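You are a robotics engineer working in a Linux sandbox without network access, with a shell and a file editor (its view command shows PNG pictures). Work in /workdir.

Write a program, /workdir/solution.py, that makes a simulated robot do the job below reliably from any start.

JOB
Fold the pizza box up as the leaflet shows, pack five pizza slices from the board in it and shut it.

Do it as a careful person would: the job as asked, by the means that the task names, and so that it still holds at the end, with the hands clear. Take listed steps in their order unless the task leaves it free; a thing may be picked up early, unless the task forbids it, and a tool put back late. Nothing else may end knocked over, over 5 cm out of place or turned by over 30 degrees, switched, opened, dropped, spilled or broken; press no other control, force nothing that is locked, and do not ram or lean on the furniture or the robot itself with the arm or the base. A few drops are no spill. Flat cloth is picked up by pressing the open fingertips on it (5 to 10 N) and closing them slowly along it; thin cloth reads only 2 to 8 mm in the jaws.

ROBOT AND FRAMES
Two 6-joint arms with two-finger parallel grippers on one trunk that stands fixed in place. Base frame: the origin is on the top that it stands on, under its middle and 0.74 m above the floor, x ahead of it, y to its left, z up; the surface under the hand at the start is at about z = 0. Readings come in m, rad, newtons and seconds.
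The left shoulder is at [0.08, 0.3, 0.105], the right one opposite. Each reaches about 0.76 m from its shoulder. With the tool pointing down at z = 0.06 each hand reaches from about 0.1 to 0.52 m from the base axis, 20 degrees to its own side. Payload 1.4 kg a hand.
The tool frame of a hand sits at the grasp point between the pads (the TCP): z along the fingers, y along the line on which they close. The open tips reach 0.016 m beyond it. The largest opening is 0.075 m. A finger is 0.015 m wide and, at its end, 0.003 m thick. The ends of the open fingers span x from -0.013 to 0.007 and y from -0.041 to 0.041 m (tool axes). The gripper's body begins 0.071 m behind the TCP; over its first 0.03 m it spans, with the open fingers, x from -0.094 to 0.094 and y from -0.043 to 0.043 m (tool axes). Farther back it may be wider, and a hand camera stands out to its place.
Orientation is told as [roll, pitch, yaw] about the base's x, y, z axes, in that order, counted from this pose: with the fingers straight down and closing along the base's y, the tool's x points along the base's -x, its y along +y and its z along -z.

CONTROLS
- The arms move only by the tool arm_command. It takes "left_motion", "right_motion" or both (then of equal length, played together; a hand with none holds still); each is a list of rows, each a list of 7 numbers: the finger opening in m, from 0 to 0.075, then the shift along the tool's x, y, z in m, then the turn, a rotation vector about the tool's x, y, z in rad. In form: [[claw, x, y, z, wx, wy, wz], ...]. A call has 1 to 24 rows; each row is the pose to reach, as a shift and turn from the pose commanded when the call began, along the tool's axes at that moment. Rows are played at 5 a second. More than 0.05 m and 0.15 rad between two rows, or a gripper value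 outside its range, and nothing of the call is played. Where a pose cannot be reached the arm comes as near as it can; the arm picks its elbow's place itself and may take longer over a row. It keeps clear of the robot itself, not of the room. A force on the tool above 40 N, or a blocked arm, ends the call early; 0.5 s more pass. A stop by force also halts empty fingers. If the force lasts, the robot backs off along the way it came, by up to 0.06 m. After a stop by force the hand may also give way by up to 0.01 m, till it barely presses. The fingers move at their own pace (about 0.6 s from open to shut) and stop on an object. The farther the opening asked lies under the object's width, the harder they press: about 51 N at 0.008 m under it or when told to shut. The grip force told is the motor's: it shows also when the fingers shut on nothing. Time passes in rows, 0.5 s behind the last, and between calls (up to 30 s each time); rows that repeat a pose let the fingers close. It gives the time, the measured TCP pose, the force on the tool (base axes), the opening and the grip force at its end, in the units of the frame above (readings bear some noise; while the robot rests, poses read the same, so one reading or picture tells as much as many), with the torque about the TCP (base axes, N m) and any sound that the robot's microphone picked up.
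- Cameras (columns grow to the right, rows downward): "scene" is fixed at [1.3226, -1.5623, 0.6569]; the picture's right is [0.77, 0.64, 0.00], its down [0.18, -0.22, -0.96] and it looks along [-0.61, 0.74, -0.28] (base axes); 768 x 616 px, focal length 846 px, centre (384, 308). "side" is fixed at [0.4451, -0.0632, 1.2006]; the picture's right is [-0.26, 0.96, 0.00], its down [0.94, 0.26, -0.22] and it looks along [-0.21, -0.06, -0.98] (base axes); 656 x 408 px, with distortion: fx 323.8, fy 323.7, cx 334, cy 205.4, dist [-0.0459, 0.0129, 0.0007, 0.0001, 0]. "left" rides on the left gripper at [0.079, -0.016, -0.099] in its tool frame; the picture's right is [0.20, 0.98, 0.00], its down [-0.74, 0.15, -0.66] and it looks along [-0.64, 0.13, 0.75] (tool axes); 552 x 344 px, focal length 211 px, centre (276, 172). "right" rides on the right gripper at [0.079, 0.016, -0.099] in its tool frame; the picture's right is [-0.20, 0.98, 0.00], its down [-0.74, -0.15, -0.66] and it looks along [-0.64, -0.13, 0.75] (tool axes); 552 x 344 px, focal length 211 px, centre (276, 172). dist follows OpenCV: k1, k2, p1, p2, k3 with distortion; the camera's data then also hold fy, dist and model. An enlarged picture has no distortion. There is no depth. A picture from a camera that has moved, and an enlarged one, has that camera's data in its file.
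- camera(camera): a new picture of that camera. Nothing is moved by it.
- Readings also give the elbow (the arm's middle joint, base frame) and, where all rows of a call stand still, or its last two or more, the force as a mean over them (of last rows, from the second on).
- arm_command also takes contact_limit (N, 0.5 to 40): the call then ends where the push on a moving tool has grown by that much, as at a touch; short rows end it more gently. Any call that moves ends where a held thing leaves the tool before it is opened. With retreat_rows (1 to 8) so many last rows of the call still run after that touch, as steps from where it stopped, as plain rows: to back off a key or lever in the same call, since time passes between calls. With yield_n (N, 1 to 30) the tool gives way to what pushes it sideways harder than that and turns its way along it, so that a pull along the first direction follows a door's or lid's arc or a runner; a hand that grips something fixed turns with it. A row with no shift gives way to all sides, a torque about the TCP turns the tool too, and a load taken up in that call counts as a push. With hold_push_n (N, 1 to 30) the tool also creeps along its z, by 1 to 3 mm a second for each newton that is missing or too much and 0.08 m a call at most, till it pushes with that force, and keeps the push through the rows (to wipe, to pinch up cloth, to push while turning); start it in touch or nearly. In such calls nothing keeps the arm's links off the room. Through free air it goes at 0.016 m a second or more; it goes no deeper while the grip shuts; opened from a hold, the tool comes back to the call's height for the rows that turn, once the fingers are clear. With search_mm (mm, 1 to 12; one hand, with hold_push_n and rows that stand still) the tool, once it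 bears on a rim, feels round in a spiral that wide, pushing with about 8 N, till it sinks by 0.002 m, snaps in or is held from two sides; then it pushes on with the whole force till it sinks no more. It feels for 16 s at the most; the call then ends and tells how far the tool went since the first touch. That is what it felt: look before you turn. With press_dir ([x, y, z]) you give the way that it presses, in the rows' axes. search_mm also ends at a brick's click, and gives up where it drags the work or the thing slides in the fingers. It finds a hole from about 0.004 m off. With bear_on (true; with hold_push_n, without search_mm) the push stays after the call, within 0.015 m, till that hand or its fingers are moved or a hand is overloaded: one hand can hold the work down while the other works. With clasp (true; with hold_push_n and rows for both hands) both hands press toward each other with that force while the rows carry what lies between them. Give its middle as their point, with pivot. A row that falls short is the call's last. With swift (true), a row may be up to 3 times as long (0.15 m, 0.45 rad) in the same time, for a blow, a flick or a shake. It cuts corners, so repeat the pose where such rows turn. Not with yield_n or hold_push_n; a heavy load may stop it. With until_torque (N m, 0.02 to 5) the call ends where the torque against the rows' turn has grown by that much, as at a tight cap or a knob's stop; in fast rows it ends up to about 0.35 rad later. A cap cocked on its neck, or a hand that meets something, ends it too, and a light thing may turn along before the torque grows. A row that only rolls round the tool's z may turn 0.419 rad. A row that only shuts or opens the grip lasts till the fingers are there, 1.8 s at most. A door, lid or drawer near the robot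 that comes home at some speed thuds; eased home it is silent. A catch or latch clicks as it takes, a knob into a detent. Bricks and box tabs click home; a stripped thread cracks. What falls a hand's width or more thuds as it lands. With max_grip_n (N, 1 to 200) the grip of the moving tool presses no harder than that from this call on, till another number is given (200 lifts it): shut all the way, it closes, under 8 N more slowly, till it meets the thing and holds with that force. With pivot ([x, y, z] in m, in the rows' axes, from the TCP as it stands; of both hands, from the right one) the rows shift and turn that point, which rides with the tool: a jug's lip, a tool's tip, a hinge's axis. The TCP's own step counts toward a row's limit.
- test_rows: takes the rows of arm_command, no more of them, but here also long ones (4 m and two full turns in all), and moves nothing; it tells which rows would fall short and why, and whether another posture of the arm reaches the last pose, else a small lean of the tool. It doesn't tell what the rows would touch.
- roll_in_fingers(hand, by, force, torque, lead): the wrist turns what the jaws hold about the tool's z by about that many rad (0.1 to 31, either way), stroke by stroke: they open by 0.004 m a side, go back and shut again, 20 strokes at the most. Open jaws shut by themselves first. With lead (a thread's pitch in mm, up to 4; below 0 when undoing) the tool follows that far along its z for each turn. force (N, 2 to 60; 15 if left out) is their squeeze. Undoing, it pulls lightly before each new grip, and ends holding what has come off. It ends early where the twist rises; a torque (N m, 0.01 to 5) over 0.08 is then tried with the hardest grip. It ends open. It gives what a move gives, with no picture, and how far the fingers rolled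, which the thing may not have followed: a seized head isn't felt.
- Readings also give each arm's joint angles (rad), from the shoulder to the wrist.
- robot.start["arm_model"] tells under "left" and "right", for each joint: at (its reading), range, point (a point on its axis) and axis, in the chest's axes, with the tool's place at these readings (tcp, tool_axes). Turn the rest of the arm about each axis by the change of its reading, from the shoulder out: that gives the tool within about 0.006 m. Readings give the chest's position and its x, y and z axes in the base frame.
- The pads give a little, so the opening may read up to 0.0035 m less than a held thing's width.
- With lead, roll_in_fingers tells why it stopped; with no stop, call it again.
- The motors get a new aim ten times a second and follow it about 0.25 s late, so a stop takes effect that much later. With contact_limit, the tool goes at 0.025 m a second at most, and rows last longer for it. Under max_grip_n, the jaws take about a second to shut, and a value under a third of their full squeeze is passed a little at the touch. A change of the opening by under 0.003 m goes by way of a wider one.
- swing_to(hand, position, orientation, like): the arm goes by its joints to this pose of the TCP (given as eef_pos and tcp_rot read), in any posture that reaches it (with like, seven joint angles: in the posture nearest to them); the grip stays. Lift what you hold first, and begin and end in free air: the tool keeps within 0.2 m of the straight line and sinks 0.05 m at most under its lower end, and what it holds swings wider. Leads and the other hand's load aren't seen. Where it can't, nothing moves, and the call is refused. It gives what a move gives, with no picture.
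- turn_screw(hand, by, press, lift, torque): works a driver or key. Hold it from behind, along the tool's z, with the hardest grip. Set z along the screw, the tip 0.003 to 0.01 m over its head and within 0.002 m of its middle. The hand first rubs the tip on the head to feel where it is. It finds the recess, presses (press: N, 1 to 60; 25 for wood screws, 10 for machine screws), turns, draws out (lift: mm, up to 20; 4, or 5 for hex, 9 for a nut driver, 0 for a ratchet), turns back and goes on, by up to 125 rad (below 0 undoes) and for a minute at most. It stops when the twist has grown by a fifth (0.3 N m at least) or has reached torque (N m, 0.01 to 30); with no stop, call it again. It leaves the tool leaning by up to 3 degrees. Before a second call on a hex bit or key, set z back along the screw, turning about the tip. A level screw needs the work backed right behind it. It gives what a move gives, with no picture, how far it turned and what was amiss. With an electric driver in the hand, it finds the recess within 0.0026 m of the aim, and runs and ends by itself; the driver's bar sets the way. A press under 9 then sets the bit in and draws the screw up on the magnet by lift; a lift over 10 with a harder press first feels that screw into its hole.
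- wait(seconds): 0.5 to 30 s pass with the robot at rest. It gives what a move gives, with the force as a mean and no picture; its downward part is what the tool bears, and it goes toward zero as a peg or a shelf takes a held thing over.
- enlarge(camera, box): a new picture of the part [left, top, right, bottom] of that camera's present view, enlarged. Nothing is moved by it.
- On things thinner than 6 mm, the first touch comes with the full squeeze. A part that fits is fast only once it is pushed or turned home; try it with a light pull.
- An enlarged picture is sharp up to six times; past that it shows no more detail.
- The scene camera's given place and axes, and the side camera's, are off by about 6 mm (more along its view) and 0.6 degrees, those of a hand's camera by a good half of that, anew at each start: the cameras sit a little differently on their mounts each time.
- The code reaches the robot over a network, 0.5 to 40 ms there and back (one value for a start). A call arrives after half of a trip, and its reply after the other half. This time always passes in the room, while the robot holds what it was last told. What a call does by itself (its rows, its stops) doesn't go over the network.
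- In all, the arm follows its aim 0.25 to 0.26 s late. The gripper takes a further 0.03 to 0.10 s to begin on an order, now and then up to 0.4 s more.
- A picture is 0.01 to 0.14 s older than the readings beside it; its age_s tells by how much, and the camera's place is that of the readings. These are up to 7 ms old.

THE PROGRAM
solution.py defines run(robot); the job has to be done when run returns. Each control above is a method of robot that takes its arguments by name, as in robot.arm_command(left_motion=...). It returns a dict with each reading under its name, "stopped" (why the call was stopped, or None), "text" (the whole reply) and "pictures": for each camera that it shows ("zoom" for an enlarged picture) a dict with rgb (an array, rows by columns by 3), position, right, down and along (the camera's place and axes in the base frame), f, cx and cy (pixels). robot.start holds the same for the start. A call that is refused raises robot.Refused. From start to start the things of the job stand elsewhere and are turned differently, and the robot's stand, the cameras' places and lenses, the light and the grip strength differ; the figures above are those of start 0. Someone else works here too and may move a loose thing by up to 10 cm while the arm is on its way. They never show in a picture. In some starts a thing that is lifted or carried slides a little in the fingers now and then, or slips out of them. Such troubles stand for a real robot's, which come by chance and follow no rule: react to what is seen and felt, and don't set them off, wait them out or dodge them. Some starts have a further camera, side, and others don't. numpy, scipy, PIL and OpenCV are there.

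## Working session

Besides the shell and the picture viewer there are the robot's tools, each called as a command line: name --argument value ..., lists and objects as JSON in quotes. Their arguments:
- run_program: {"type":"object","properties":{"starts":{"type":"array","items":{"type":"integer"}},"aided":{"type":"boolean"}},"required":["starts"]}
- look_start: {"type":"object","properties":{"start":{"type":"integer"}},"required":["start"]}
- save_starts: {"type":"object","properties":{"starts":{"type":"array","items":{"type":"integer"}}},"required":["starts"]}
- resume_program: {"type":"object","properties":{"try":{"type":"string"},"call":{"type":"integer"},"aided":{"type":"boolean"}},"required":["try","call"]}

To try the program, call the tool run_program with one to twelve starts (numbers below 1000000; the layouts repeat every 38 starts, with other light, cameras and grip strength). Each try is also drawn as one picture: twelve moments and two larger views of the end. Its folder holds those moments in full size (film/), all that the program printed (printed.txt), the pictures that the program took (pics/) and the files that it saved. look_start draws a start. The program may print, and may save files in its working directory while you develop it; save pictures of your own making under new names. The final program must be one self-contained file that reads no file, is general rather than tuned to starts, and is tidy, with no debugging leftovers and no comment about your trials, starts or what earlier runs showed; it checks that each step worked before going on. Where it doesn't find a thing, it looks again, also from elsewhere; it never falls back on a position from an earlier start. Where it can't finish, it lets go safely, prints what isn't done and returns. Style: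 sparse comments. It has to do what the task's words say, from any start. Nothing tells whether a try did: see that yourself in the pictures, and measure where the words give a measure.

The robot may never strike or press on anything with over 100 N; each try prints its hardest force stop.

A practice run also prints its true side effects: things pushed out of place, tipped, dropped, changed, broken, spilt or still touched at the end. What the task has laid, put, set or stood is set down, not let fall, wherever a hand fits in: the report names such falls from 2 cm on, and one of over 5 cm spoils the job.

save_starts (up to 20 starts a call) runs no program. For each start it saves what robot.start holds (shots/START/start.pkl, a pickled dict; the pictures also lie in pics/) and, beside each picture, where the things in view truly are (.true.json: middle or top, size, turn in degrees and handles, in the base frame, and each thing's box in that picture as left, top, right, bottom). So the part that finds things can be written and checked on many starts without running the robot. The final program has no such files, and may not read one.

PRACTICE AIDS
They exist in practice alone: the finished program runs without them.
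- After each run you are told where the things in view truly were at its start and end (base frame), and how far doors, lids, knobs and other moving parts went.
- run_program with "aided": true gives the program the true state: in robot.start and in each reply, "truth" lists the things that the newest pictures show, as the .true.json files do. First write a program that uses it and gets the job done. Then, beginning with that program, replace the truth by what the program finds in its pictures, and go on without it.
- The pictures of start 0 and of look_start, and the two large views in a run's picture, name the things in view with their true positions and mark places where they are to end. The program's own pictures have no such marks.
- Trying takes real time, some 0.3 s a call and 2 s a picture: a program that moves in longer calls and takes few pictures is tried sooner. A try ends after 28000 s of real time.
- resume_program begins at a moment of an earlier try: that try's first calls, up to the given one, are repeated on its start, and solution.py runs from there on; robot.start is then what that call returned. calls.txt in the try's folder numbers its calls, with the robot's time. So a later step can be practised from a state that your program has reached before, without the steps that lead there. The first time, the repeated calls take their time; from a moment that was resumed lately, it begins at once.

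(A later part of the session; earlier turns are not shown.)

```bash
cd /workdir; cat src/plan.py
```

```text
CELL = 0.015
PRESSES = [(turn(Y, -rad(lean)) @ turn(X, rad(side)) @ turn(Z, rad(roll)) @ DOWN, math.hypot(lean, side) / 60 + abs(roll) / 500)
           for lean, side in ((0, 0), (12, 0), (24, 0), (34, 0), (0, 25), (0, -25), (20, 25), (20, -25)) for roll in (0, 50, -50, 95, -95)]
AROUND = np.stack(np.meshgrid(*[np.arange(-0.9, 0.9, CELL)] * 2, indexing='ij'), -1)


def lookup(raster, corner, cell, xy):
    i = np.clip(np.round((xy - corner) / cell).astype(int), 0, np.array(raster.shape) - 1)
    return raster[i[..., 0], i[..., 1]]


def stand_map(chain, paths):
    """For each place of an arm's foot in the box's frame: how far it is inside the region whence one of the paths is in reach."""
    feet = AROUND.reshape(-1, 2)
    good = np.zeros(len(feet), bool)
    for Ts in paths:
        left = np.nonzero(~good & (np.linalg.norm(feet - Ts[0, :2, 3], axis=1) < 0.7))[0]
        for T in Ts[np.unique(np.linspace(0, len(Ts) - 1, 12).astype(int))]:
            d = T[:2, 3] - feet[left]
            ahead = np.zeros((len(left), 4, 4))
            c, s = (d / (np.linalg.norm(d, axis=1, keepdims=True) + 1e-9)).T[..., None]
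            ahead[:, 0], ahead[:, 1], ahead[:, 2] = c * T[0] + s * T[1], c * T[1] - s * T[0], T[2]
            ahead[:, :2, 3] = chain.base + np.outer(np.linalg.norm(d, axis=1), (1, 0))
            left = left[chain.joints(ahead)[1] > 0.1]
        good[left] = True
    good = good.reshape(AROUND.shape[:2])
    return (ndimage.distance_transform_edt(good) - 0.5) * CELL


class Job:
    """One step of the work: the ways to do it, the panels that the hand is meant to touch, and how the box is held."""

    def __init__(self, name, rank, angles, after, make, busy=(), hold=None, picks=None):
        self.name, self.rank, self.angles, self.after = name, rank, dict(angles), after
        self.make, self.busy, self.hold, self.picks = make, busy, hold, picks
        self.pinched = hold in ('wall', 'side')
        self.folds = {n: rad(a) for n, a in angles.items()}

    def grips(self):
        return wall_grips(self.angles, (0, 12, -12, 24, -24, 35, -35), self.hold == 'side')

    def ways(self):
        card = Space(card_slabs(np.eye(4), self.folds, [*self.busy, *lying(self.folds)]))
        ways = []
        for way in self.make():
            free = card.clearance(hand_balls(way.Ts, way.spans)).min()
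            way.cost += 100 * max(0, 0.008 - free)
            if free > -0.002:
                ways.append(way)
        return ways


def wall_grips(angles, leans=(0,), sides_only=False):
    """Pinches from above on the walls that stand: pose at rest, pose upright, and cost."""
    out, places = [], (0, 0.012, -0.015, -0.03) if sides_only else PLACES['side']
    folds = {name: rad(a) for name, a in angles.items()}
    for name, places in (('side+', places), ('side-', places), ('front', () if sides_only else (0, -0.07, 0.07))):
        if angles[name] > (85 if name == 'front' else 40):
            along = PANELS[name]['axis']
            across = np.cross(Z, along)
            pinched = ['front', 'rim', 'inner', 'ear+', 'ear-'] if name == 'front' else [name]
            others = Space(card_slabs(np.eye(4), folds, pinched + lying(folds)))
            upright, height = (88, 0.022) if sides_only else (90, 0.027)
            for s, flip, lean in itertools.product(places, (1, -1), leans):
                foot = PANELS[name]['point'] + s * np.abs(along) - 0.003 * across * (name == 'front')
                R = turn(along, rad(upright - 90)) @ turn(across, rad(lean)) @ axes(-Z, flip * across)
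                Ts = np.array([tip_pose(foot + turn(along, rad(a)) @ across * height, R) for a in (angles[name], upright)])
                free = others.clearance(hand_balls(Ts, 0.045)).min()
                if free > 0.005:
                    out.append((*Ts, abs(lean) / 40 + abs(s) + 50 * max(0, 0.012 - free)))
    return out


class Hands(Rig):
    """Chooses hands and postures for the jobs, and keeps the arms clear of things and of each other."""

    def __init__(self, robot):
        super().__init__(robot)
        self.site = None
        self.holding = None
        self.maps = {}
        self.tries = collections.Counter()
        self.dice = np.random.default_rng(0)

    def space(self, hand):
        w = self.world
        return Space([TABLE_SLAB] + card_slabs(w.box(), w.folds()) + self.site.slabs(), np.vstack([POST_BALLS, self.balls(other(hand))]))

    def route(self, hand, step, load=None):
        jaw = max(step.span, self.width(hand))
        return free_path(self.world.chain[hand], self.space(hand), self.posture(hand), self.posture(hand, step.T), jaw, load)

    def travel(self, hand, step, load=None):
        chain = self.world.chain[hand]
        if not self.synced[hand]:
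            self.swing(hand, self.aim[hand].T)
        route = self.route(hand, step, load)
        if route is None:
            raise Snag('no free path')
        steps = [Step(T, step.jaw) for T in chain.forward(joint_path(route, 0.13))[1:]]
        self.move(hand, *steps, pace=0.045 if load is None else 0.03, rest=1, **({} if load is not None else {'max_grip_n': 200}))

    def sweep(self, hand, way, box):
        """The balls of the arm along this way and the room that it has, if it is in reach and clear of things."""
        q, room = self.world.reach(hand, box @ way.Ts)
        if room.min() > 0.05 and (self.site.support(apply(box, way.ground)) > 0.008).all():
            balls = arm_balls(self.world.chain[hand], q, way.spans)
            if Space(self.site.slabs(), POST_BALLS).clearance(balls).min() > 0.003:
                return balls, room.min()

    def holds(self, hand, job, box):
        """The poses in which this hand could hold the box: approach, hold and cost."""
        if job.pinched:
            return [(box @ rest, box @ up, cost) for rest, up, cost in job.grips]
        out = []
        for spot in job.hold:
            p = apply(box, (*spot, THICK))
            d = p[:2] - self.world.chain[hand].base
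            if self.site.support(p) > 0.015 and np.linalg.norm(d) < 0.62:
                facing = turn(Z, math.atan2(d[1], d[0]))
                for R, cost in PRESSES:
                    T = tip_pose(p, facing @ R)
                    out.append((T, T, cost + 0.3 * (abs(spot[0]) > 0.079)))
        return out

    def find_hold(self, hand, job, box, avoid):
        """The best hold for this hand that keeps out of the other one's way: cost, approach and hold."""
        avoid = Space(balls=avoid)
        if self.holding == hand and not job.pinched and not self.aim[hand].span and self.aim[hand].wrench.any() and box is self.here and avoid.clearance(self.balls(hand)).min() > 0.015:
            spot = apply(inv(box) @ self.aim[hand].T, (0, 0, TIP))[:2]
            if np.linalg.norm(np.array(job.hold) - spot, axis=1).min() < 0.02:
                return -0.5, None, None
        holds = self.holds(hand, job, box)
        if not holds:
            return None
        near, Ts, cost = (np.array(a) for a in zip(*holds))
        q, room = self.world.reach(hand, Ts)
        ok = np.nonzero((room > 0.1) & (self.world.reach(hand, pose(0.045 * Z) @ near)[1] > 0.03))[0]
        if not len(ok):
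            return None
        balls = arm_balls(self.world.chain[hand], q[ok], 0.0)
        free = Space(card_slabs(box, job.folds, lying(job.folds)) + self.site.slabs(), POST_BALLS).clearance(balls)
        free = free[:, FINGERS * job.pinched:].min(1)
        apart = np.minimum(avoid.clearance(balls), avoid.clearance(balls + (0, 0, 0.045, 0)) + 0.004).min(1)
        cost = cost[ok] + 40 * np.maximum(0, 0.02 - free) + 30 * np.maximum(0, 0.035 - apart) + 100 * (np.minimum(free, apart) < 0.005)
        i = np.argmin(cost)
        return (cost[i], near[ok[i]], Ts[ok[i]]) if cost[i] < 50 else None

    def choose(self, jobs, box=None):
        """The best job, hand, way and hold with the box at this place, or None."""
        self.here = self.world.box()
        box = self.here if box is None else box
        options = [(way.cost + 4 * max(0, 0.25 - found[1]) + 0.3 * (hand == self.holding) + self.tries[job.name] * self.dice.uniform(0, 0.8),
                    job, hand, way, found[0])
                   for job in jobs for way in job.ways for hand in way.hands for found in [self.sweep(hand, way, box)] if found]
        best = None
        for cost, job, hand, way, balls in sorted(options, key=lambda o: o[0])[:14]:
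            if best and cost - 0.5 > best[0]:
                break
            busy = np.vstack([balls[:way.held].reshape(-1, 4), carried(box, way.sweep)])
            hold = self.find_hold(other(hand), job, box, busy) if job.hold else (0, None, None)
            if hold and (not best or cost + hold[0] < best[0]):
                best = (cost + hold[0], job, hand, way, balls, hold[1:])
        return best and best[1:]

    def let_go(self):
        if self.holding:
            hand, self.holding = self.holding, None
            T, jaw = self.aim[hand].T, 0.0 if self.aim[hand].wrench.any() else 0.035
            self.move(hand, *[Step(T, jaw)] * 3, Step(shifted(T, 0.045 * Z), jaw))

    def make_room(self, hand, balls):
        """Takes this hand out of the way of the balls, if it is in it."""
        avoid, chain = Space(balls=balls), self.world.chain[hand]
        if avoid.clearance(self.balls(hand)).min() > 0.03:
            return
        outward = 1 if hand == 'left' else -1
        Ts = np.array([pose(np.r_[chain.base, 0.135] + r * turn(Z, a)[:, 0], turn(Z, a) @ DOWN)
                       for a in outward * np.radians([-40, -20, 0, 20, 40, 60]) for r in (0.2, 0.28, 0.35)])
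        q = chain.joints(Ts)[0]
        parked = arm_balls(chain, q, 0.03)
        free = np.minimum(avoid.clearance(parked), self.space(hand).clearance(parked) + 0.02).min(1)
        for best in np.argsort(0.005 * np.abs(q - self.posture(hand)).sum(1) - np.minimum(free, 0.06))[:5]:
            if self.route(hand, Step(Ts[best], self.aim[hand].jaw)):
                return self.travel(hand, Step(Ts[best], self.aim[hand].jaw))

    def take_hold(self, hand, near, T, pinch):
        jaw = 0.045 if pinch else 0.0
        above = Step(shifted(near, 0.04 * Z), jaw)
        self.make_room(other(hand), arm_balls(self.world.chain[hand], self.world.reach(hand, [above.T, T])[0], jaw))
        self.travel(hand, above)
        self.holding = hand
        if pinch:
            self.move(hand, Step(near, jaw), Step(T, 0), rest=5, max_grip_n=40)
            if self.width(hand) < 0.0008:
                raise Snag('no wall in the fingers')
        else:
            self.feel(hand, Step(T, 0), (0, 0, TIP), THICK, 11)

    def picks(self, piece):
        """For each hand and pitch of the tool, the best way to pick this slice: cost, slice and tool pose."""
        others = Space([TABLE_SLAB] + [slab for slab in self.site.slabs() if slab[0] is not piece], POST_BALLS)
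        middle, out = vec(0, 0, 0.012), {}
        options = [(abs(tilt) / 10 + abs(yaw) / 15, pitch, piece @ about(middle, Y, rad(tilt)) @ about(middle, Z, rad(yaw)) @ slice_grip(pitch, flip))
                   for tilt in (0, 12, -12) for yaw in (0, 12, -12, 20, -20) for pitch in PITCHES for flip in (1, -1)]
        Ts = np.array([T for _, _, T in options])
        for hand in HANDS:
            q, room = self.world.reach(hand, Ts)
            room = np.minimum(room, self.world.reach(hand, pose(0.05 * Z) @ Ts)[1] + 0.03)
            for i in np.nonzero(room > 0.06)[0]:
                cost, pitch, T = options[i]
                cost += 4 * max(0, 0.25 - room[i])
                if cost < out.get((hand, pitch), [9])[0] and others.clearance(arm_balls(self.world.chain[hand], q[i], 0.064)).min() > 0.002:
                    out[hand, pitch] = (cost, piece, T)
        best = min([cost for cost, _, _ in out.values()], default=0)
        return {key: pick for key, pick in out.items() if pick[0] < best + 1.5}

    def fetch(self, hand, piece, T, pitch):
        """Picks the slice up. Gives its shape in the tool's frame, as balls."""
        above = shifted(T, 0.05 * Z)
        self.make_room(other(hand), arm_balls(self.world.chain[hand], self.world.reach(hand, [above, T])[0], OPEN))
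        self.travel(hand, Step(above, 0.066))
        T = self.check_slice(hand, piece) @ inv(piece) @ T
        above = shifted(T, 0.05 * Z)
        self.move(hand, Step(shifted(T, 0.02 * Z), 0.066), Step(T, 0.066), pace=0.012, rest=1)
        self.move(hand, Step(T, 0), rest=3, max_grip_n=OPT.get('bite', 6.5))
        if not 0.028 < self.width(hand) < 0.049:
            raise Snag('no slice in the fingers')
        self.carrying = hand
        self.site.slices = [other_piece for other_piece in self.site.slices if other_piece is not piece]
        self.move(hand, Step(above, 0, span=0.042), pace=0.015)
        centres = apply(inv(slice_grip(pitch, 1)), [(x, y, 0.01) for x in (-0.011, 0.011) for y in np.linspace(-0.043, 0.043, 5)])
        return np.insert(centres, 3, 0.012, 1)

    def perform(self, job, hand, way, balls, hold):
        if not job.hold or hold[0] is not None:
            self.let_go()
            if job.hold:
                self.take_hold(other(hand), *hold, job.pinched)
            else:
                self.make_room(other(hand), balls)
        load = self.fetch(hand, *job.picks[hand, way.pitch][1:], way.pitch) if job.picks else None
        self.travel(hand, way.steps[0].placed(self.world.box()), load)
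        box = self.check_box(hand)
        for move in way.moves[1:]:
            if move is way.moves[-1]:
                self.carrying = None
            if move.alone:
                self.let_go()
                self.make_room(other(hand), np.vstack([balls.reshape(-1, 4), carried(box, lid_sweep(180))]))
            self.play(hand, move, box)
            for name, angle in move.leaves.items():
                self.world.assume(self.world.index(name), rad(angle), 0.1)

    def play(self, hand, move, box):
        steps = [s.placed(box) for s in move.steps]
        if move.feel is None:
            self.move(hand, *steps, **move.options)
            for _ in range(3):
                if move.till and not move.till(self.now, hand):
                    self.play(hand, move.again, box)
        else:
            height = apply(steps[0].T, move.feel)[2]
            box[2, 3] += self.feel(hand, steps[0], move.feel, THICK if height > 0.0025 else 0.0)

    def margins(self, key, paths, places):
        """For each hand, how far the box could be off from each place (x, y, heading) with one of the paths in reach."""
        if key not in self.maps:
            self.maps[key] = stand_map(self.world.chain['left'], paths())
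        return np.array([lookup(self.maps[key], AROUND[0, 0], CELL, seen_from(places, self.world.chain[h].base)) for h in HANDS])

    def job_margin(self, job, places):
        work = np.full((2, len(places)), -1.0)
        for pitch, hands in {way.pitch: way.hands for way in job.ways}.items():
            rows = [HANDS.index(hand) for hand in hands]
            margins = self.margins((job.name, pitch), lambda: [way.Ts for way in job.ways if way.pitch == pitch], places)
            work[rows] = np.maximum(work, margins)[rows]
        if job.pinched:
            grips = lambda: [T[None] for _, T, cost in job.grips if cost < 0.7]
            work = np.minimum(work, self.margins(job.hold, grips, places)[::-1])
        elif job.hold:
            d = np.array([np.linalg.norm(seen_from(places, self.world.chain[h].base)[:, None] - job.hold, axis=2) for h in HANDS])
            work = np.minimum(work, np.minimum(0.55 - d, d - 0.17).max(2)[::-1])
        ground = job.ways[0].ground[:, :2] if job.ways else []
        return np.min([work.max(0)] + [self.site.support(spread(places, p)) for p in ground], 0)

    def footing(self, places, folds):
        """How clear of other things and of the table's edge the box is at each place."""
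        points = np.vstack([apply(T, np.insert(MARK_XY[MARK_PANEL == i][::4], 2, 0, 1)) for i, T in enumerate(panel_frames(folds).values())])
        free = self.site.support(places[:, :2]) - 0.07
        for p in points[np.argsort(-np.linalg.norm(points[:, :2], axis=1))]:
            rows = np.nonzero(free > -0.03)[0]
            free[rows] = np.minimum(free[rows], self.site.room(spread(places[rows], p[:2]), p[2]))
        return free

    def relocate(self, jobs, ready):
        """Drags the box by one of its walls to where the most of the coming jobs can be done."""
        w = self.world
        x, y, heading = w.x[:3]
        grid = np.stack(np.meshgrid(x + 0.02 * np.arange(-int((x - 0.08) / 0.02), (0.6 - x) / 0.02),
                                    y + 0.02 * np.arange(-int((y + 0.6) / 0.02), (0.6 - y) / 0.02),
                                    heading + np.radians(np.arange(0, 360, 10)), indexing='ij'), -1)
        places = grid.reshape(-1, 3)
        origin = np.argmin(np.abs(places - w.x[:3]).sum(1))
        free = self.footing(places, w.folds())
        least = min(0.012, free[origin] - 0.004)
        nodes = np.nonzero(free >= least)[0]
        places, free, origin = places[nodes], free[nodes], np.searchsorted(nodes, origin)
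        grips = [g for g in wall_grips(ready[0].angles) if g[2] < 0.03]
        if not grips:
            raise Snag('no wall to drag the box by')
        usable = np.vstack([self.margins(up.round(2).tobytes(), lambda: [np.array([up, shifted(up, 0.045 * Z)])], places)
                            for _, up, _ in grips]) > 0
        effort, before = csgraph.dijkstra(drag_graph(grid.shape[:3], nodes, free, usable), directed=False, indices=origin, return_predecessors=True)
        margin = np.array([self.job_margin(job, places) for job in jobs])
        score, chain = np.zeros(len(places)), np.ones(len(places), bool)
        for rank in sorted({job.rank for job in jobs}):
            group = margin[[job.rank == rank for job in jobs]]
            score += chain * ((group > 0.012) * (1 + 10 * np.minimum(group, 0.045))).sum(0)
            chain &= (group > 0.012).all(0)
        first = margin[[job in ready for job in jobs]].max(0)
        score += 30 * np.minimum(first, 0.03) + 25 * np.minimum(free, 0.04) - effort[:len(places)] / 25
        score[first <= 0] = -np.inf
        score[origin] = -np.inf
        for _ in range(30):
            goal = np.argmax(score)
            if score[goal] == -np.inf:
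                break
            if self.choose(ready, flat_pose(*places[goal])):
                route = [goal]
                while route[-1] != origin:
                    route.append(before[route[-1]])
                layer, index = np.divmod(route[::-1], len(places))
                end = 1 + np.argmax(layer[1:] != layer[1])
                grip, hand = divmod(layer[1] - 1, 2)
                return self.drag(HANDS[hand], grips[grip], places[index[1:end]], least)
            score[np.linalg.norm((places - places[goal]) * (1, 1, 0.15), axis=1) < 0.03] = -np.inf
        raise Snag('no place for the box')

    def drag(self, hand, grip, places, least):
        near, up, _ = grip
        places = np.column_stack([places[:, :2], np.unwrap(places[:, 2])])

        def line(a, b):
            return np.linspace(a, b, 2 + int(np.linalg.norm((b - a) * (1, 1, 0.2)) / 0.02))

        route, i = [], 0
        while i < len(places) - 1:
            for j in range(len(places) - 1, i, -1):
                part = line(places[i], places[j])
                reach = self.world.reach(hand, [flat_pose(*p) @ up for p in part])[1]
                if reach.min() > 0.08 and self.footing(part, self.world.folds()).min() >= least:
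                    break
            route, i = route + [flat_pose(*p) for p in part[1:]], j
        self.let_go()
        Ts = [box @ up for box in route]
        self.make_room(other(hand), arm_balls(self.world.chain[hand], self.world.reach(hand, Ts)[0], 0.0))
        box = self.world.box()
        self.take_hold(hand, box @ near, box @ up, True)
        self.move(hand, *[Step(T, 0) for T in Ts], pace=0.02, twist=0.1, rest=1)
        self.world.put_box(route[-1])
        self.let_go()
        return hand


def seen_from(places, point):
    d = (complex(*point) - (places[:, 0] + 1j * places[:, 1])) * np.exp(-1j * places[:, 2])
    return np.column_stack([d.real, d.imag])


def spread(places, point):
    d = complex(*point) * np.exp(1j * places[:, 2])
    return places[:, :2] + np.column_stack([d.real, d.imag])


def drag_graph(shape, nodes, free, usable):
    """Layer 0 holds the places with the box let go; each further layer the places with one grip on it."""
    n = len(nodes)
    number = np.full(shape, -1)
    number.ravel()[nodes] = np.arange(n)
    number = np.pad(np.pad(number, ((1, 1), (1, 1), (0, 0)), constant_values=-1), ((0, 0), (0, 0), (1, 1)), 'wrap')
    at = np.array(np.unravel_index(nodes, shape)) + 1
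    toll = 1 + 60 * np.maximum(0, 0.025 - free)
    edges = []
    for layer, ok in enumerate(usable, 1):
        a = np.nonzero(ok)[0]
        edges.append((a, layer * n + a, np.full(len(a), 6.0)))
        for step in list(itertools.product((-1, 0, 1), repeat=3))[:13]:
            b = number[tuple(at[:, a] + np.array(step)[:, None])]
            both = (b >= 0) & ok[b]
            edges.append((layer * n + a[both], layer * n + b[both], 0.25 * np.linalg.norm(step) * (toll[a[both]] + toll[b[both]])))
    a, b, cost = (np.concatenate(e) for e in zip(*edges))
    return sparse.csr_matrix((cost, (a, b)), shape=(n * (len(usable) + 1),) * 2)
```

```bash
cd /workdir; cat src/world.py src/card.py
```

```text
def nudge(x):
    return pose(x[:3], turn(x[3:6], 1.0))


def read_pose(reply, hand):
    return pose(reply[hand + '_eef_pos'], Rotation.from_euler('xyz', reply[hand + '_tcp_rot']).as_matrix() @ DOWN)


def read_joints(reply, hand):
    return np.array(reply[hand + '_joint angles'])[[0, 1, 3, 4, 5, 6]]


def weight_torques(chain, q):
    F = chain.frames(q)
    p = [apply(T, a) for T, a in zip(F, chain.point)]
    tool = F[-1] @ chain.home
    loads = [(1, 1.3, (p[1] + p[2]) / 2), (2, 0.9, (p[2] + p[3]) / 2), (3, 0.45, p[4]),
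             (4, 0.4, apply(tool, (-0.044, 0, -0.16))), (5, 0.6, apply(tool, (-0.035, 0, -0.085)))]
    tau = np.zeros(6)
    for j in range(1, 6):
        arm = sum(m * (c - p[j]) for link, m, c in loads if link >= j)
        a = F[j][:3, :3] @ chain.axis[j]
        tau[j] = 9.81 * (arm[0] * a[1] - arm[1] * a[0])
    return tau


class View:
    """One picture, with the robot's readings at that time."""

    def __init__(self, camera, picture, reply):
        self.camera, self.reply = camera, reply
        self.rgb = picture['rgb']
        self.f, self.centre = picture['f'], vec(picture['cx'], picture['cy']) - 0.5
        if 'dist' in picture:
            K = np.array([[self.f, 0, self.centre[0]], [0, picture.get('fy', self.f), self.centre[1]], [0, 0, 1]])
            K2 = K.copy()
            K2[1, 1] = self.f
            self.rgb = cv2.undistort(self.rgb, K, np.array(picture['dist'], float), None, K2)
        u, _, vt = np.linalg.svd(np.column_stack([picture['right'], picture['down'], picture['along']]))
        self.told = pose(picture['position'], u @ vt)
        self.log = np.log(self.rgb.astype(np.float32) + 12)
        self.gray = self.log.mean(2)
        self.size = vec(*self.gray.shape[::-1])
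        self.slip = np.zeros(6)
        self.hidden = None

    def project(self, eye, points):
        q = (points - eye[:3, 3]) @ eye[:3, :3]
        return q[..., :2] / np.maximum(q[..., 2:], 1e-3) * self.f + self.centre, q[..., 2]

    def within(self, uv, margin=0):
        return ((uv > margin) & (uv < self.size - 1 - margin)).all(-1)

    def sample(self, image, uv, outside=np.nan):
        uv = np.clip(uv, -1e4, 1e4).astype(np.float32)
        return cv2.remap(image, uv[..., 0], uv[..., 1], cv2.INTER_LINEAR, borderValue=(outside,) * 4)


class World:
    """A running estimate of the box's place and folds, and of the errors of the arms and cameras."""

    ARM = [0.005] * 3 + [0.015] * 3 + [0.015] * 3 + [0.05] * 3 + [0.002, 0.003, 0.006, 0.004] + [0.004] * 2
    LENS = [0.003] * 3 + [0.005] * 3
    FIXED = [0.01] * 3 + [0.012] * 3
    SLIP = vec(0.0005, 0.0005, 0.0005, 0.002, 0.002, 0.002)

    def __init__(self, start):
        self.chain = {h: Chain(start, h) for h in HANDS}
        parts = {'box': [0.0] * 6, 'folds': [0.0] * len(FOLDS), 'scene': self.FIXED, 'side': self.FIXED}
        for h in HANDS:
            parts[h + ' arm'], parts[h] = self.ARM, self.LENS
        ends = np.cumsum([len(p) for p in parts.values()])
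        self.part = {k: np.arange(e - len(p), e) for (k, p), e in zip(parts.items(), ends)}
        self.x = np.zeros(ends[-1])
        self.P = np.diag(np.concatenate(list(parts.values())) ** 2)

    def box(self, x=None):
        b = (self.x if x is None else x)[self.part['box']]
        return flat_pose(b[0], b[1], b[2]) @ nudge([0, 0, b[3], b[4], b[5], 0])

    def folds(self, x=None):
        return dict(zip(FOLDS, (self.x if x is None else x)[self.part['folds']]))

    def fold(self, name):
        return self.x[self.index(name)]

    def index(self, name):
        return self.part['folds'][FOLDS.index(name)]

    def assume(self, i, value, spread):
        self.x[i] = value
        self.P[i, :] = self.P[:, i] = 0
        self.P[i, i] = np.square(spread)

    def put_box(self, T, shift=0.01, twist=0.03):
        self.assume(self.part['box'], [T[0, 3], T[1, 3], yaw_of(T), 0, 0, 0], [shift, shift, twist, 0, 0, 0])

    def loosen(self, shift, twist):
        i = self.part['box'][:3]
        self.P[i, i] += np.square([shift, shift, twist])

    def joint_error(self, hand, tau, x):
        e = x[self.part[hand + ' arm']]
        d = e[6:12].copy()
        d[1:5] += e[12:16] * (tau[1:5] - (6, 3.5, 0, 0))
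        d[3:5] += e[16:18] * np.tanh(tau[3:5] / 0.05)
        return d

    def tool(self, hand, reply, x=None, tau=None):
        """Where the tool truly is at these readings."""
        x = self.x if x is None else x
        chain, q = self.chain[hand], read_joints(reply, hand)
        tau = weight_torques(chain, q) if tau is None else tau
        true = nudge(x[self.part[hand + ' arm']]) @ chain.forward(q + self.joint_error(hand, tau, x))
        return true @ inv(chain.forward(q)) @ read_pose(reply, hand)

    def felt(self, hand, reply, spot, height, spread):
        """Takes in that this spot of the tool bears on something of known height."""
        z = apply(self.tool(hand, reply), spot)[2]
        J = np.zeros(len(self.x))
        for i in self.part[hand + ' arm']:
            x = self.x.copy()
            x[i] += 1e-5
            J[i] = (apply(self.tool(hand, reply, x), spot)[2] - z) / 1e-5
        gain = self.P @ J / (J @ self.P @ J + spread ** 2)
        self.x = self.x + gain * (height - z)
        self.P = self.P - np.outer(gain, J @ self.P)

    def motor_joints(self, hand, Ts):
        """The joint readings at which the tool truly is at these poses."""
        chain = self.chain[hand]
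        q = chain.joints(inv(nudge(self.x[self.part[hand + ' arm']])) @ np.asarray(Ts))[0]
        return np.array([a - self.joint_error(hand, weight_torques(chain, a), self.x) for a in q])

    def reach(self, hand, Ts):
        """The posture at each of these true poses, and the room that the arm has there."""
        error = self.joint_error(hand, vec(0, 6, 3.5, 0, 0, 0), self.x)
        q, room = self.chain[hand].joints(Ts, error)
        return q + error, room

    def eye(self, view, x=None, slip=None):
        x = self.x if x is None else x
        slip = view.slip if slip is None else slip
        error = nudge(x[self.part[view.camera]])
        if view.camera not in HANDS:
            return view.told @ error @ nudge(slip * 0.2)
        mount = inv(read_pose(view.reply, view.camera)) @ view.told
        return self.tool(view.camera, view.reply, x) @ nudge(slip) @ mount @ error

    def robot_mask(self, view):
        if view.hidden is None:
            view.hidden = self.draw_robot(view)
        return view.hidden

    def draw_robot(self, view):
        eye = self.eye(view)
        hulls = [capsule_hull(*c) for c in POST]
        for h in HANDS:
            tool = self.tool(h, view.reply)
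            pieces = finger_pieces(view.reply[h + '_width']) + [RAIL]
            capsules = arm_capsules(self.chain[h], read_joints(view.reply, h))
            if h == view.camera:
                capsules = capsules[:3]
            else:
                pieces += [MOTOR, MOUNT]
            hulls += [apply(tool, p) for p in pieces] + [capsule_hull(*c) for c in capsules]
        mask = np.zeros(view.gray.shape, np.uint8)
        for points in hulls:
            depth = (points - eye[:3, 3]) @ eye[:3, 2] - 0.02
            front, behind = np.nonzero(depth > 0)[0], np.nonzero(depth <= 0)[0]
            if not len(front):
                continue
            cuts = [points[i] + (points[j] - points[i]) * depth[i] / (depth[i] - depth[j]) for i in front for j in behind]
            uv = view.project(eye, np.array(list(points[front]) + cuts))[0]
            cv2.fillConvexPoly(mask, cv2.convexHull(np.clip(uv, -2e4, 2e4).astype(np.int32)), 1)
        return cv2.dilate(mask, np.ones((7, 7), np.uint8)).astype(np.float32)

    def frames(self, x=None):
        box = self.box(x)
        return np.array([box @ T for T in panel_frames(self.folds(x)).values()])

    def marks(self, view, x=None):
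        """The edge points that this view should show."""
        x = self.x if x is None else x
        eye, frames = self.eye(view, x), self.frames(x)
        local = np.einsum('pji,pj->pi', frames[:, :3, :3], eye[:3, 3] - frames[:, :3, 3])
        seen_from = local[MARK_PANEL]
        upper = seen_from[:, 2] > THICK / 2
        place = np.column_stack([MARK_XY, np.where(upper, THICK, 0.0)])
        ray = seen_from - place
        length = np.linalg.norm(ray, axis=1)
        R = frames[MARK_PANEL, :3, :3]
        points = np.einsum('nij,nj->ni', R, place) + frames[MARK_PANEL, :3, 3]
        angle = np.abs(x[self.part['folds']])[MARK_FOLD]
        crease = MARK_FOLD >= 0
        ridge = crease & (angle < 0.2)
        keep = ~crease | (ridge & upper & (MARK_PANEL == MARK_FOLD + 1)) | (crease & ~upper & (angle > 0.9))
        keep &= np.abs(ray[:, 2]) > 0.1 * length
        uv, depth = view.project(eye, points)
        keep &= (depth > 0.03) & view.within(uv, -20)
        index = np.nonzero(keep)[0]
        clear = np.ones(len(index), bool)
        for i, name in enumerate(NAMES):
            p = (points[index] - frames[i, :3, 3]) @ frames[i, :3, :3]
            a, b = p[:, 2] - THICK / 2, local[i, 2] - THICK / 2
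            through = np.nonzero((a * b < 0) & (MARK_PANEL[index] != i))[0]
            s = (a[through] / (a[through] - b))[:, None]
            clear[through[inside(PANELS[name]['outline'], p[through, :2] * (1 - s) + local[i, :2] * s)]] = False
        index = index[clear]
        out = np.einsum('nij,nj->ni', R[index, :, :2], MARK_NORMAL[index])
        along = view.project(eye, points[index] + 0.001 * np.cross(R[index, :, 2], out))[0] - uv[index]
        across = view.project(eye, points[index] + 0.001 * out)[0] - uv[index]
        scale = np.linalg.norm(along, axis=1) + 1e-9
        normal = along[:, ::-1] * (1, -1) / scale[:, None]
        width = (across * normal).sum(1)
        band = (ray[index, :2] * MARK_NORMAL[index]).sum(1) / length[index] * THICK * view.f / depth[index]
        return dict(index=index, place=place[index], uv=uv[index], normal=normal * np.sign(width)[:, None], width=np.abs(width),
                    weight=np.minimum(1, scale), ridge=ridge[index], cut=~crease[index], band=band)

    def evidence(self, view, m, reach):
        """How much each place across each mark looks like that edge, in half pixels; and where it can't be seen."""
        pad = 24
        steps = np.arange(-2 * reach - pad, 2 * reach + pad + 1) / 2
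        line = m['uv'][:, None] + m['normal'][:, None] * steps[:, None]
        along = m['normal'][:, None, ::-1] * (1, -1)
        profile = np.mean([view.sample(view.gray, line + k * along) for k in (-2, 0, 2)], 0)
        blind = ndimage.maximum_filter1d(np.isnan(profile) | (view.sample(self.robot_mask(view), line, 1) > 0), 7)
        profile = np.nan_to_num(profile, nan=4.0)
        slope = 2 * ndimage.gaussian_filter1d(profile, 1.5, order=1)
        rising = np.where(m['cut'] & (m['band'] > 1), 0.0, np.where(m['cut'], 0.6, 0.8))[:, None]
        strength = np.maximum(np.tanh(-slope / 0.09), rising * np.tanh(slope / 0.09)) ** 2
        peak = np.abs(slope)
        for sigma, rows in ((2.5, m['width'] < 0.9), (4.5, (m['width'] >= 0.9) & (m['width'] < 1.6)), (7.0, m['width'] >= 1.6)):
            rows = rows & m['ridge']
            dip = ndimage.gaussian_filter1d(profile[rows] - profile[rows].mean(1, keepdims=True), sigma, order=2) * sigma ** 2
            even = np.abs(ndimage.gaussian_filter1d(profile[rows], sigma, order=1) * sigma) < 0.04
            strength[rows] = 0.5 * np.tanh(np.maximum(dip, 0) / 0.02) ** 2 * (dip < 0.07) * even
            peak[rows] = dip
        strength *= (peak >= np.roll(peak, 1, 1)) & (peak > np.roll(peak, -1, 1)) & ~blind
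        return strength[:, pad:-pad], blind[:, pad:-pad]

    def slopes(self, view, m):
        """How far each mark moves across its edge per unit of each unknown, and of the view's own slip."""
        def pixels(frames, eye):
            T = frames[MARK_PANEL[m['index']]]
            points = np.einsum('nij,nj->ni', T[:, :3, :3], m['place']) + T[:, :3, 3]
            return (view.project(eye, points)[0] * m['normal']).sum(1)

        frames, eye = self.frames(), self.eye(view)
        now = pixels(frames, eye)
        J = np.zeros((len(now), len(self.x) + 6))
        shape = np.r_[self.part['box'], self.part['folds']]
        for i in np.r_[shape, self.part[view.camera], self.part.get(view.camera + ' arm', [])].astype(int):
            if self.P[i, i] > 0:
                x = self.x.copy()
                x[i] += 1e-5
                J[:, i] = ((pixels(self.frames(x), eye) if i in shape else pixels(frames, self.eye(view, x))) - now) / 1e-5
        for i, d in enumerate(np.eye(6)):
            J[:, len(self.x) + i] = (pixels(frames, self.eye(view, slip=view.slip + 1e-5 * d)) - now) / 1e-5
        return J

    def fit(self, views):
        """Moves the estimate to where the pictures show the card's edges. Gives the share of them found."""
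        n, x0 = len(self.x), self.x.copy()
        value, basis = np.linalg.eigh(self.P)
        root = linalg.block_diag((basis * np.sqrt(np.maximum(value, 0)))[:, value > 1e-14], *[np.diag(self.SLIP)] * len(views))
        z = np.zeros(root.shape[1])
        rng = np.random.default_rng(0)
        for stage, most in enumerate((70, 12, 5)):
            sets = [(k, v, m) for k, v in enumerate(views) for m in [self.marks(v)] if len(m['index']) > 5]
            if not sets:
                self.x = x0
                return 0.0
            rows = []
            for k, v, m in sets:
                J = self.slopes(v, m)
                rows.append(J[:, :n] @ root[:n] + J[:, n:] @ root[n + 6 * k:n + 6 * k + 6])
            A = np.vstack(rows)
            spread = np.percentile(np.linalg.norm(A, axis=1), 90)
            reach = int(np.clip(3 * spread, 5, most))
            strength, blind = (np.vstack(a) for a in zip(*[self.evidence(v, m, reach) for _, v, m in sets]))
            weight = np.concatenate([m['weight'] for _, _, m in sets])
            u, s, vt = np.linalg.svd(A, full_matrices=False)
            vt = vt[s > 0.05]
            tries = 1 if stage == 2 else int(np.clip(2 * reach, 8, 120))
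            start = rng.normal(size=(tries, len(vt))) * min(0.9, reach / spread / 3)
            start[0] = 0
            step, H, found, at = self.climb(A @ vt.T, strength, weight, reach, vt @ z, start)
            z = z + vt.T @ step
            self.x = x0 + root[:n] @ z
            for k, v in enumerate(views):
                v.slip = root[n + 6 * k:n + 6 * k + 6] @ z
        weight = weight * ~blind[np.arange(len(at)), at] * np.concatenate([m['cut'] for _, _, m in sets])
        share = (weight * found).sum() / (weight.sum() + 5)
        if share < 0.3:
            self.x = x0
            for v in views:
                v.slip = np.zeros(6)
        else:
            gain = root[:n] @ vt.T
            self.P = self.P - gain @ (np.eye(len(H)) - np.linalg.inv(H)) @ gain.T
        return share

    @staticmethod
    def climb(A, strength, weight, reach, z, steps):
        places = np.arange(-2 * reach, 2 * reach + 1) / 2
        rows = np.arange(len(A))
        for blur in np.geomspace(max(1.2, reach / 5), 0.9 if reach < 8 else 1.5, 4):
            kernel = np.exp(-0.5 * (np.arange(-int(6 * blur), int(6 * blur) + 1) / 2 / blur) ** 2)
            mass = ndimage.correlate1d(strength, kernel, mode='constant')
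            moment = ndimage.correlate1d(strength * places, kernel, mode='constant')
            for _ in range(4):
                at = np.clip(np.round(2 * (steps @ A.T + reach)).astype(int), 0, len(places) - 1)
                a = mass[rows, at]
                pull = weight * a / (a + 0.15) * 0.25 / blur ** 2
                H = (A.T * pull[:, None].astype(np.float32)) @ A + np.eye(A.shape[1])
                steps = np.linalg.solve(H, ((pull * moment[rows, at] / (a + 1e-9)) @ A - z)[..., None])[..., 0]
            score = 0.5 * (weight * np.minimum(a, 1)).sum(1) - 0.5 * ((z + steps) ** 2).sum(1)
            order = np.argsort(-score)[:max(3, len(steps) // 2)]
            steps = steps[order]
        best = order[0]
        return steps[0], H[best], np.minimum(a[best], 1), at[best]


# The blank in its own frame, in mm: x runs from the lid to the front wall, y across, z up.
THICK = 0.003


def _mirror(half):
    return half + [(x, -y) for x, y in reversed(half)]


def _panels():
    rows = [
        ('base', None, (0, 0), Z, _mirror([(-79, 126.5), (79, 126.5)])),
        ('front', 'base', (79, 0), -Y, _mirror([(79, 127.9), (128.1, 127.9)])),
        ('rim', 'front', (128.1, 0), -Y, _mirror([(128.1, 123.7), (134.8, 123.7)])),
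        ('inner', 'rim', (134.8, 0), -Y, _mirror([(134.8, 123.7), (181.8, 120.5), (181.8, 87.3), (184.9, 85.3),
                                                  (184.9, 54.7), (181.8, 52.7)])),
        ('back', 'base', (-79, 0), Y, _mirror([(-128.2, 126.7), (-79, 126.7)])),
        ('lid', 'back', (-128.2, 0), Y, _mirror([(-276.2, 122.5), (-128.2, 122.5)])),
        ('flap', 'lid', (-276.2, 0), Y, _mirror([(-317.5, 104.5), (-276.2, 116.5)])),
    ]
    for s, t in ((1, '+'), (-1, '-')):
        for name, parent, (x, y), axis, outline in [
            ('side', 'base', (0, 126.5), s * X, [(-76.4, 126.5), (-76.4, 175.7), (76.4, 175.7), (76.4, 126.5)]),
            ('ear', 'side' + t, (75.8, 0), -Y, [(75.8, 130.6), (75.8, 173.9), (115.4, 173.9), (135.5, 163.9), (135.5, 130.6)]),
            ('heel', 'side' + t, (-75.8, 0), Y, [(-132.2, 130.6), (-132.2, 163.9), (-112.4, 173.9), (-75.8, 173.9), (-75.8, 130.6)]),
            ('wing', 'lid', (0, 122.2), s * X, [(-269.5, 122.2), (-260, 163.3), (-180, 163.3), (-162.3, 154.6), (-145.8, 141.7),
                                                (-136, 130.5), (-134.3, 122.2)]),
        ]:
            rows.append((name + t, parent, (x, s * y), axis, [(a, s * b) for a, b in outline][::s]))
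    return {name: dict(parent=parent, point=vec(x / 1000, y / 1000, THICK / 2), axis=axis, outline=np.array(outline) / 1000)
            for name, parent, (x, y), axis, outline in rows}


PANELS = _panels()
NAMES = list(PANELS)
FOLDS = NAMES[1:]
SLOTS = [np.array([(70, 51.8 * s), (74.8, 51.8 * s), (74.8, 88.6 * s), (70, 88.6 * s)])[::s] / 1000 for s in (1, -1)]


def panel_frames(folds):
    """Where each panel's flat coordinates lie in the box frame, for these fold angles (rad)."""
    out = {'base': np.eye(4)}
    for name in FOLDS:
        p = PANELS[name]
        out[name] = out[p['parent']] @ about(p['point'], p['axis'], folds.get(name, 0.0))
    return out


def inside(outline, xy):
    a, b = outline, np.roll(outline, -1, 0)
    x, y = xy[:, :1], xy[:, 1:2]
    rise = np.where(b[:, 1] == a[:, 1], 1e-12, b[:, 1] - a[:, 1])
    cross = ((a[:, 1] > y) != (b[:, 1] > y)) & (x < a[:, 0] + (y - a[:, 1]) * (b[:, 0] - a[:, 0]) / rise)
    return cross.sum(1) % 2 == 1


def _edge_marks(step=0.005):
    """Points along all cuts and creases: panel, place, outward normal, and the fold that a crease belongs to."""
    marks = []
    for i, (name, p) in enumerate(PANELS.items()):
        others = [n for n in FOLDS if n == name or PANELS[n]['parent'] == name]
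        for outline in [p['outline']] + (SLOTS if name == 'base' else []):
            for a, b in zip(outline, np.roll(outline, -1, 0)):
                length = np.linalg.norm(b - a)
                normal = vec(a[1] - b[1], b[0] - a[0]) / length
                n = round(length / step)
                for k in range(n):
                    m = a + (b - a) * (k + 0.5) / n
                    fold = -1
                    for o in others:
                        q = PANELS[o]
                        near = abs(np.cross(q['axis'], vec(*m, 0) - q['point'])[2]) < 0.001
                        partner = PANELS[q['parent'] if o == name else o]['outline']
                        if near and inside(partner, (m + 0.0015 * normal)[None])[0]:
                            fold = FOLDS.index(o)
                    marks.append((i, *m, *normal, fold))
    marks = np.array(marks)
    return marks[:, 0].astype(int), marks[:, 1:3], marks[:, 3:5], marks[:, 5].astype(int)


MARK_PANEL, MARK_XY, MARK_NORMAL, MARK_FOLD = _edge_marks()
```

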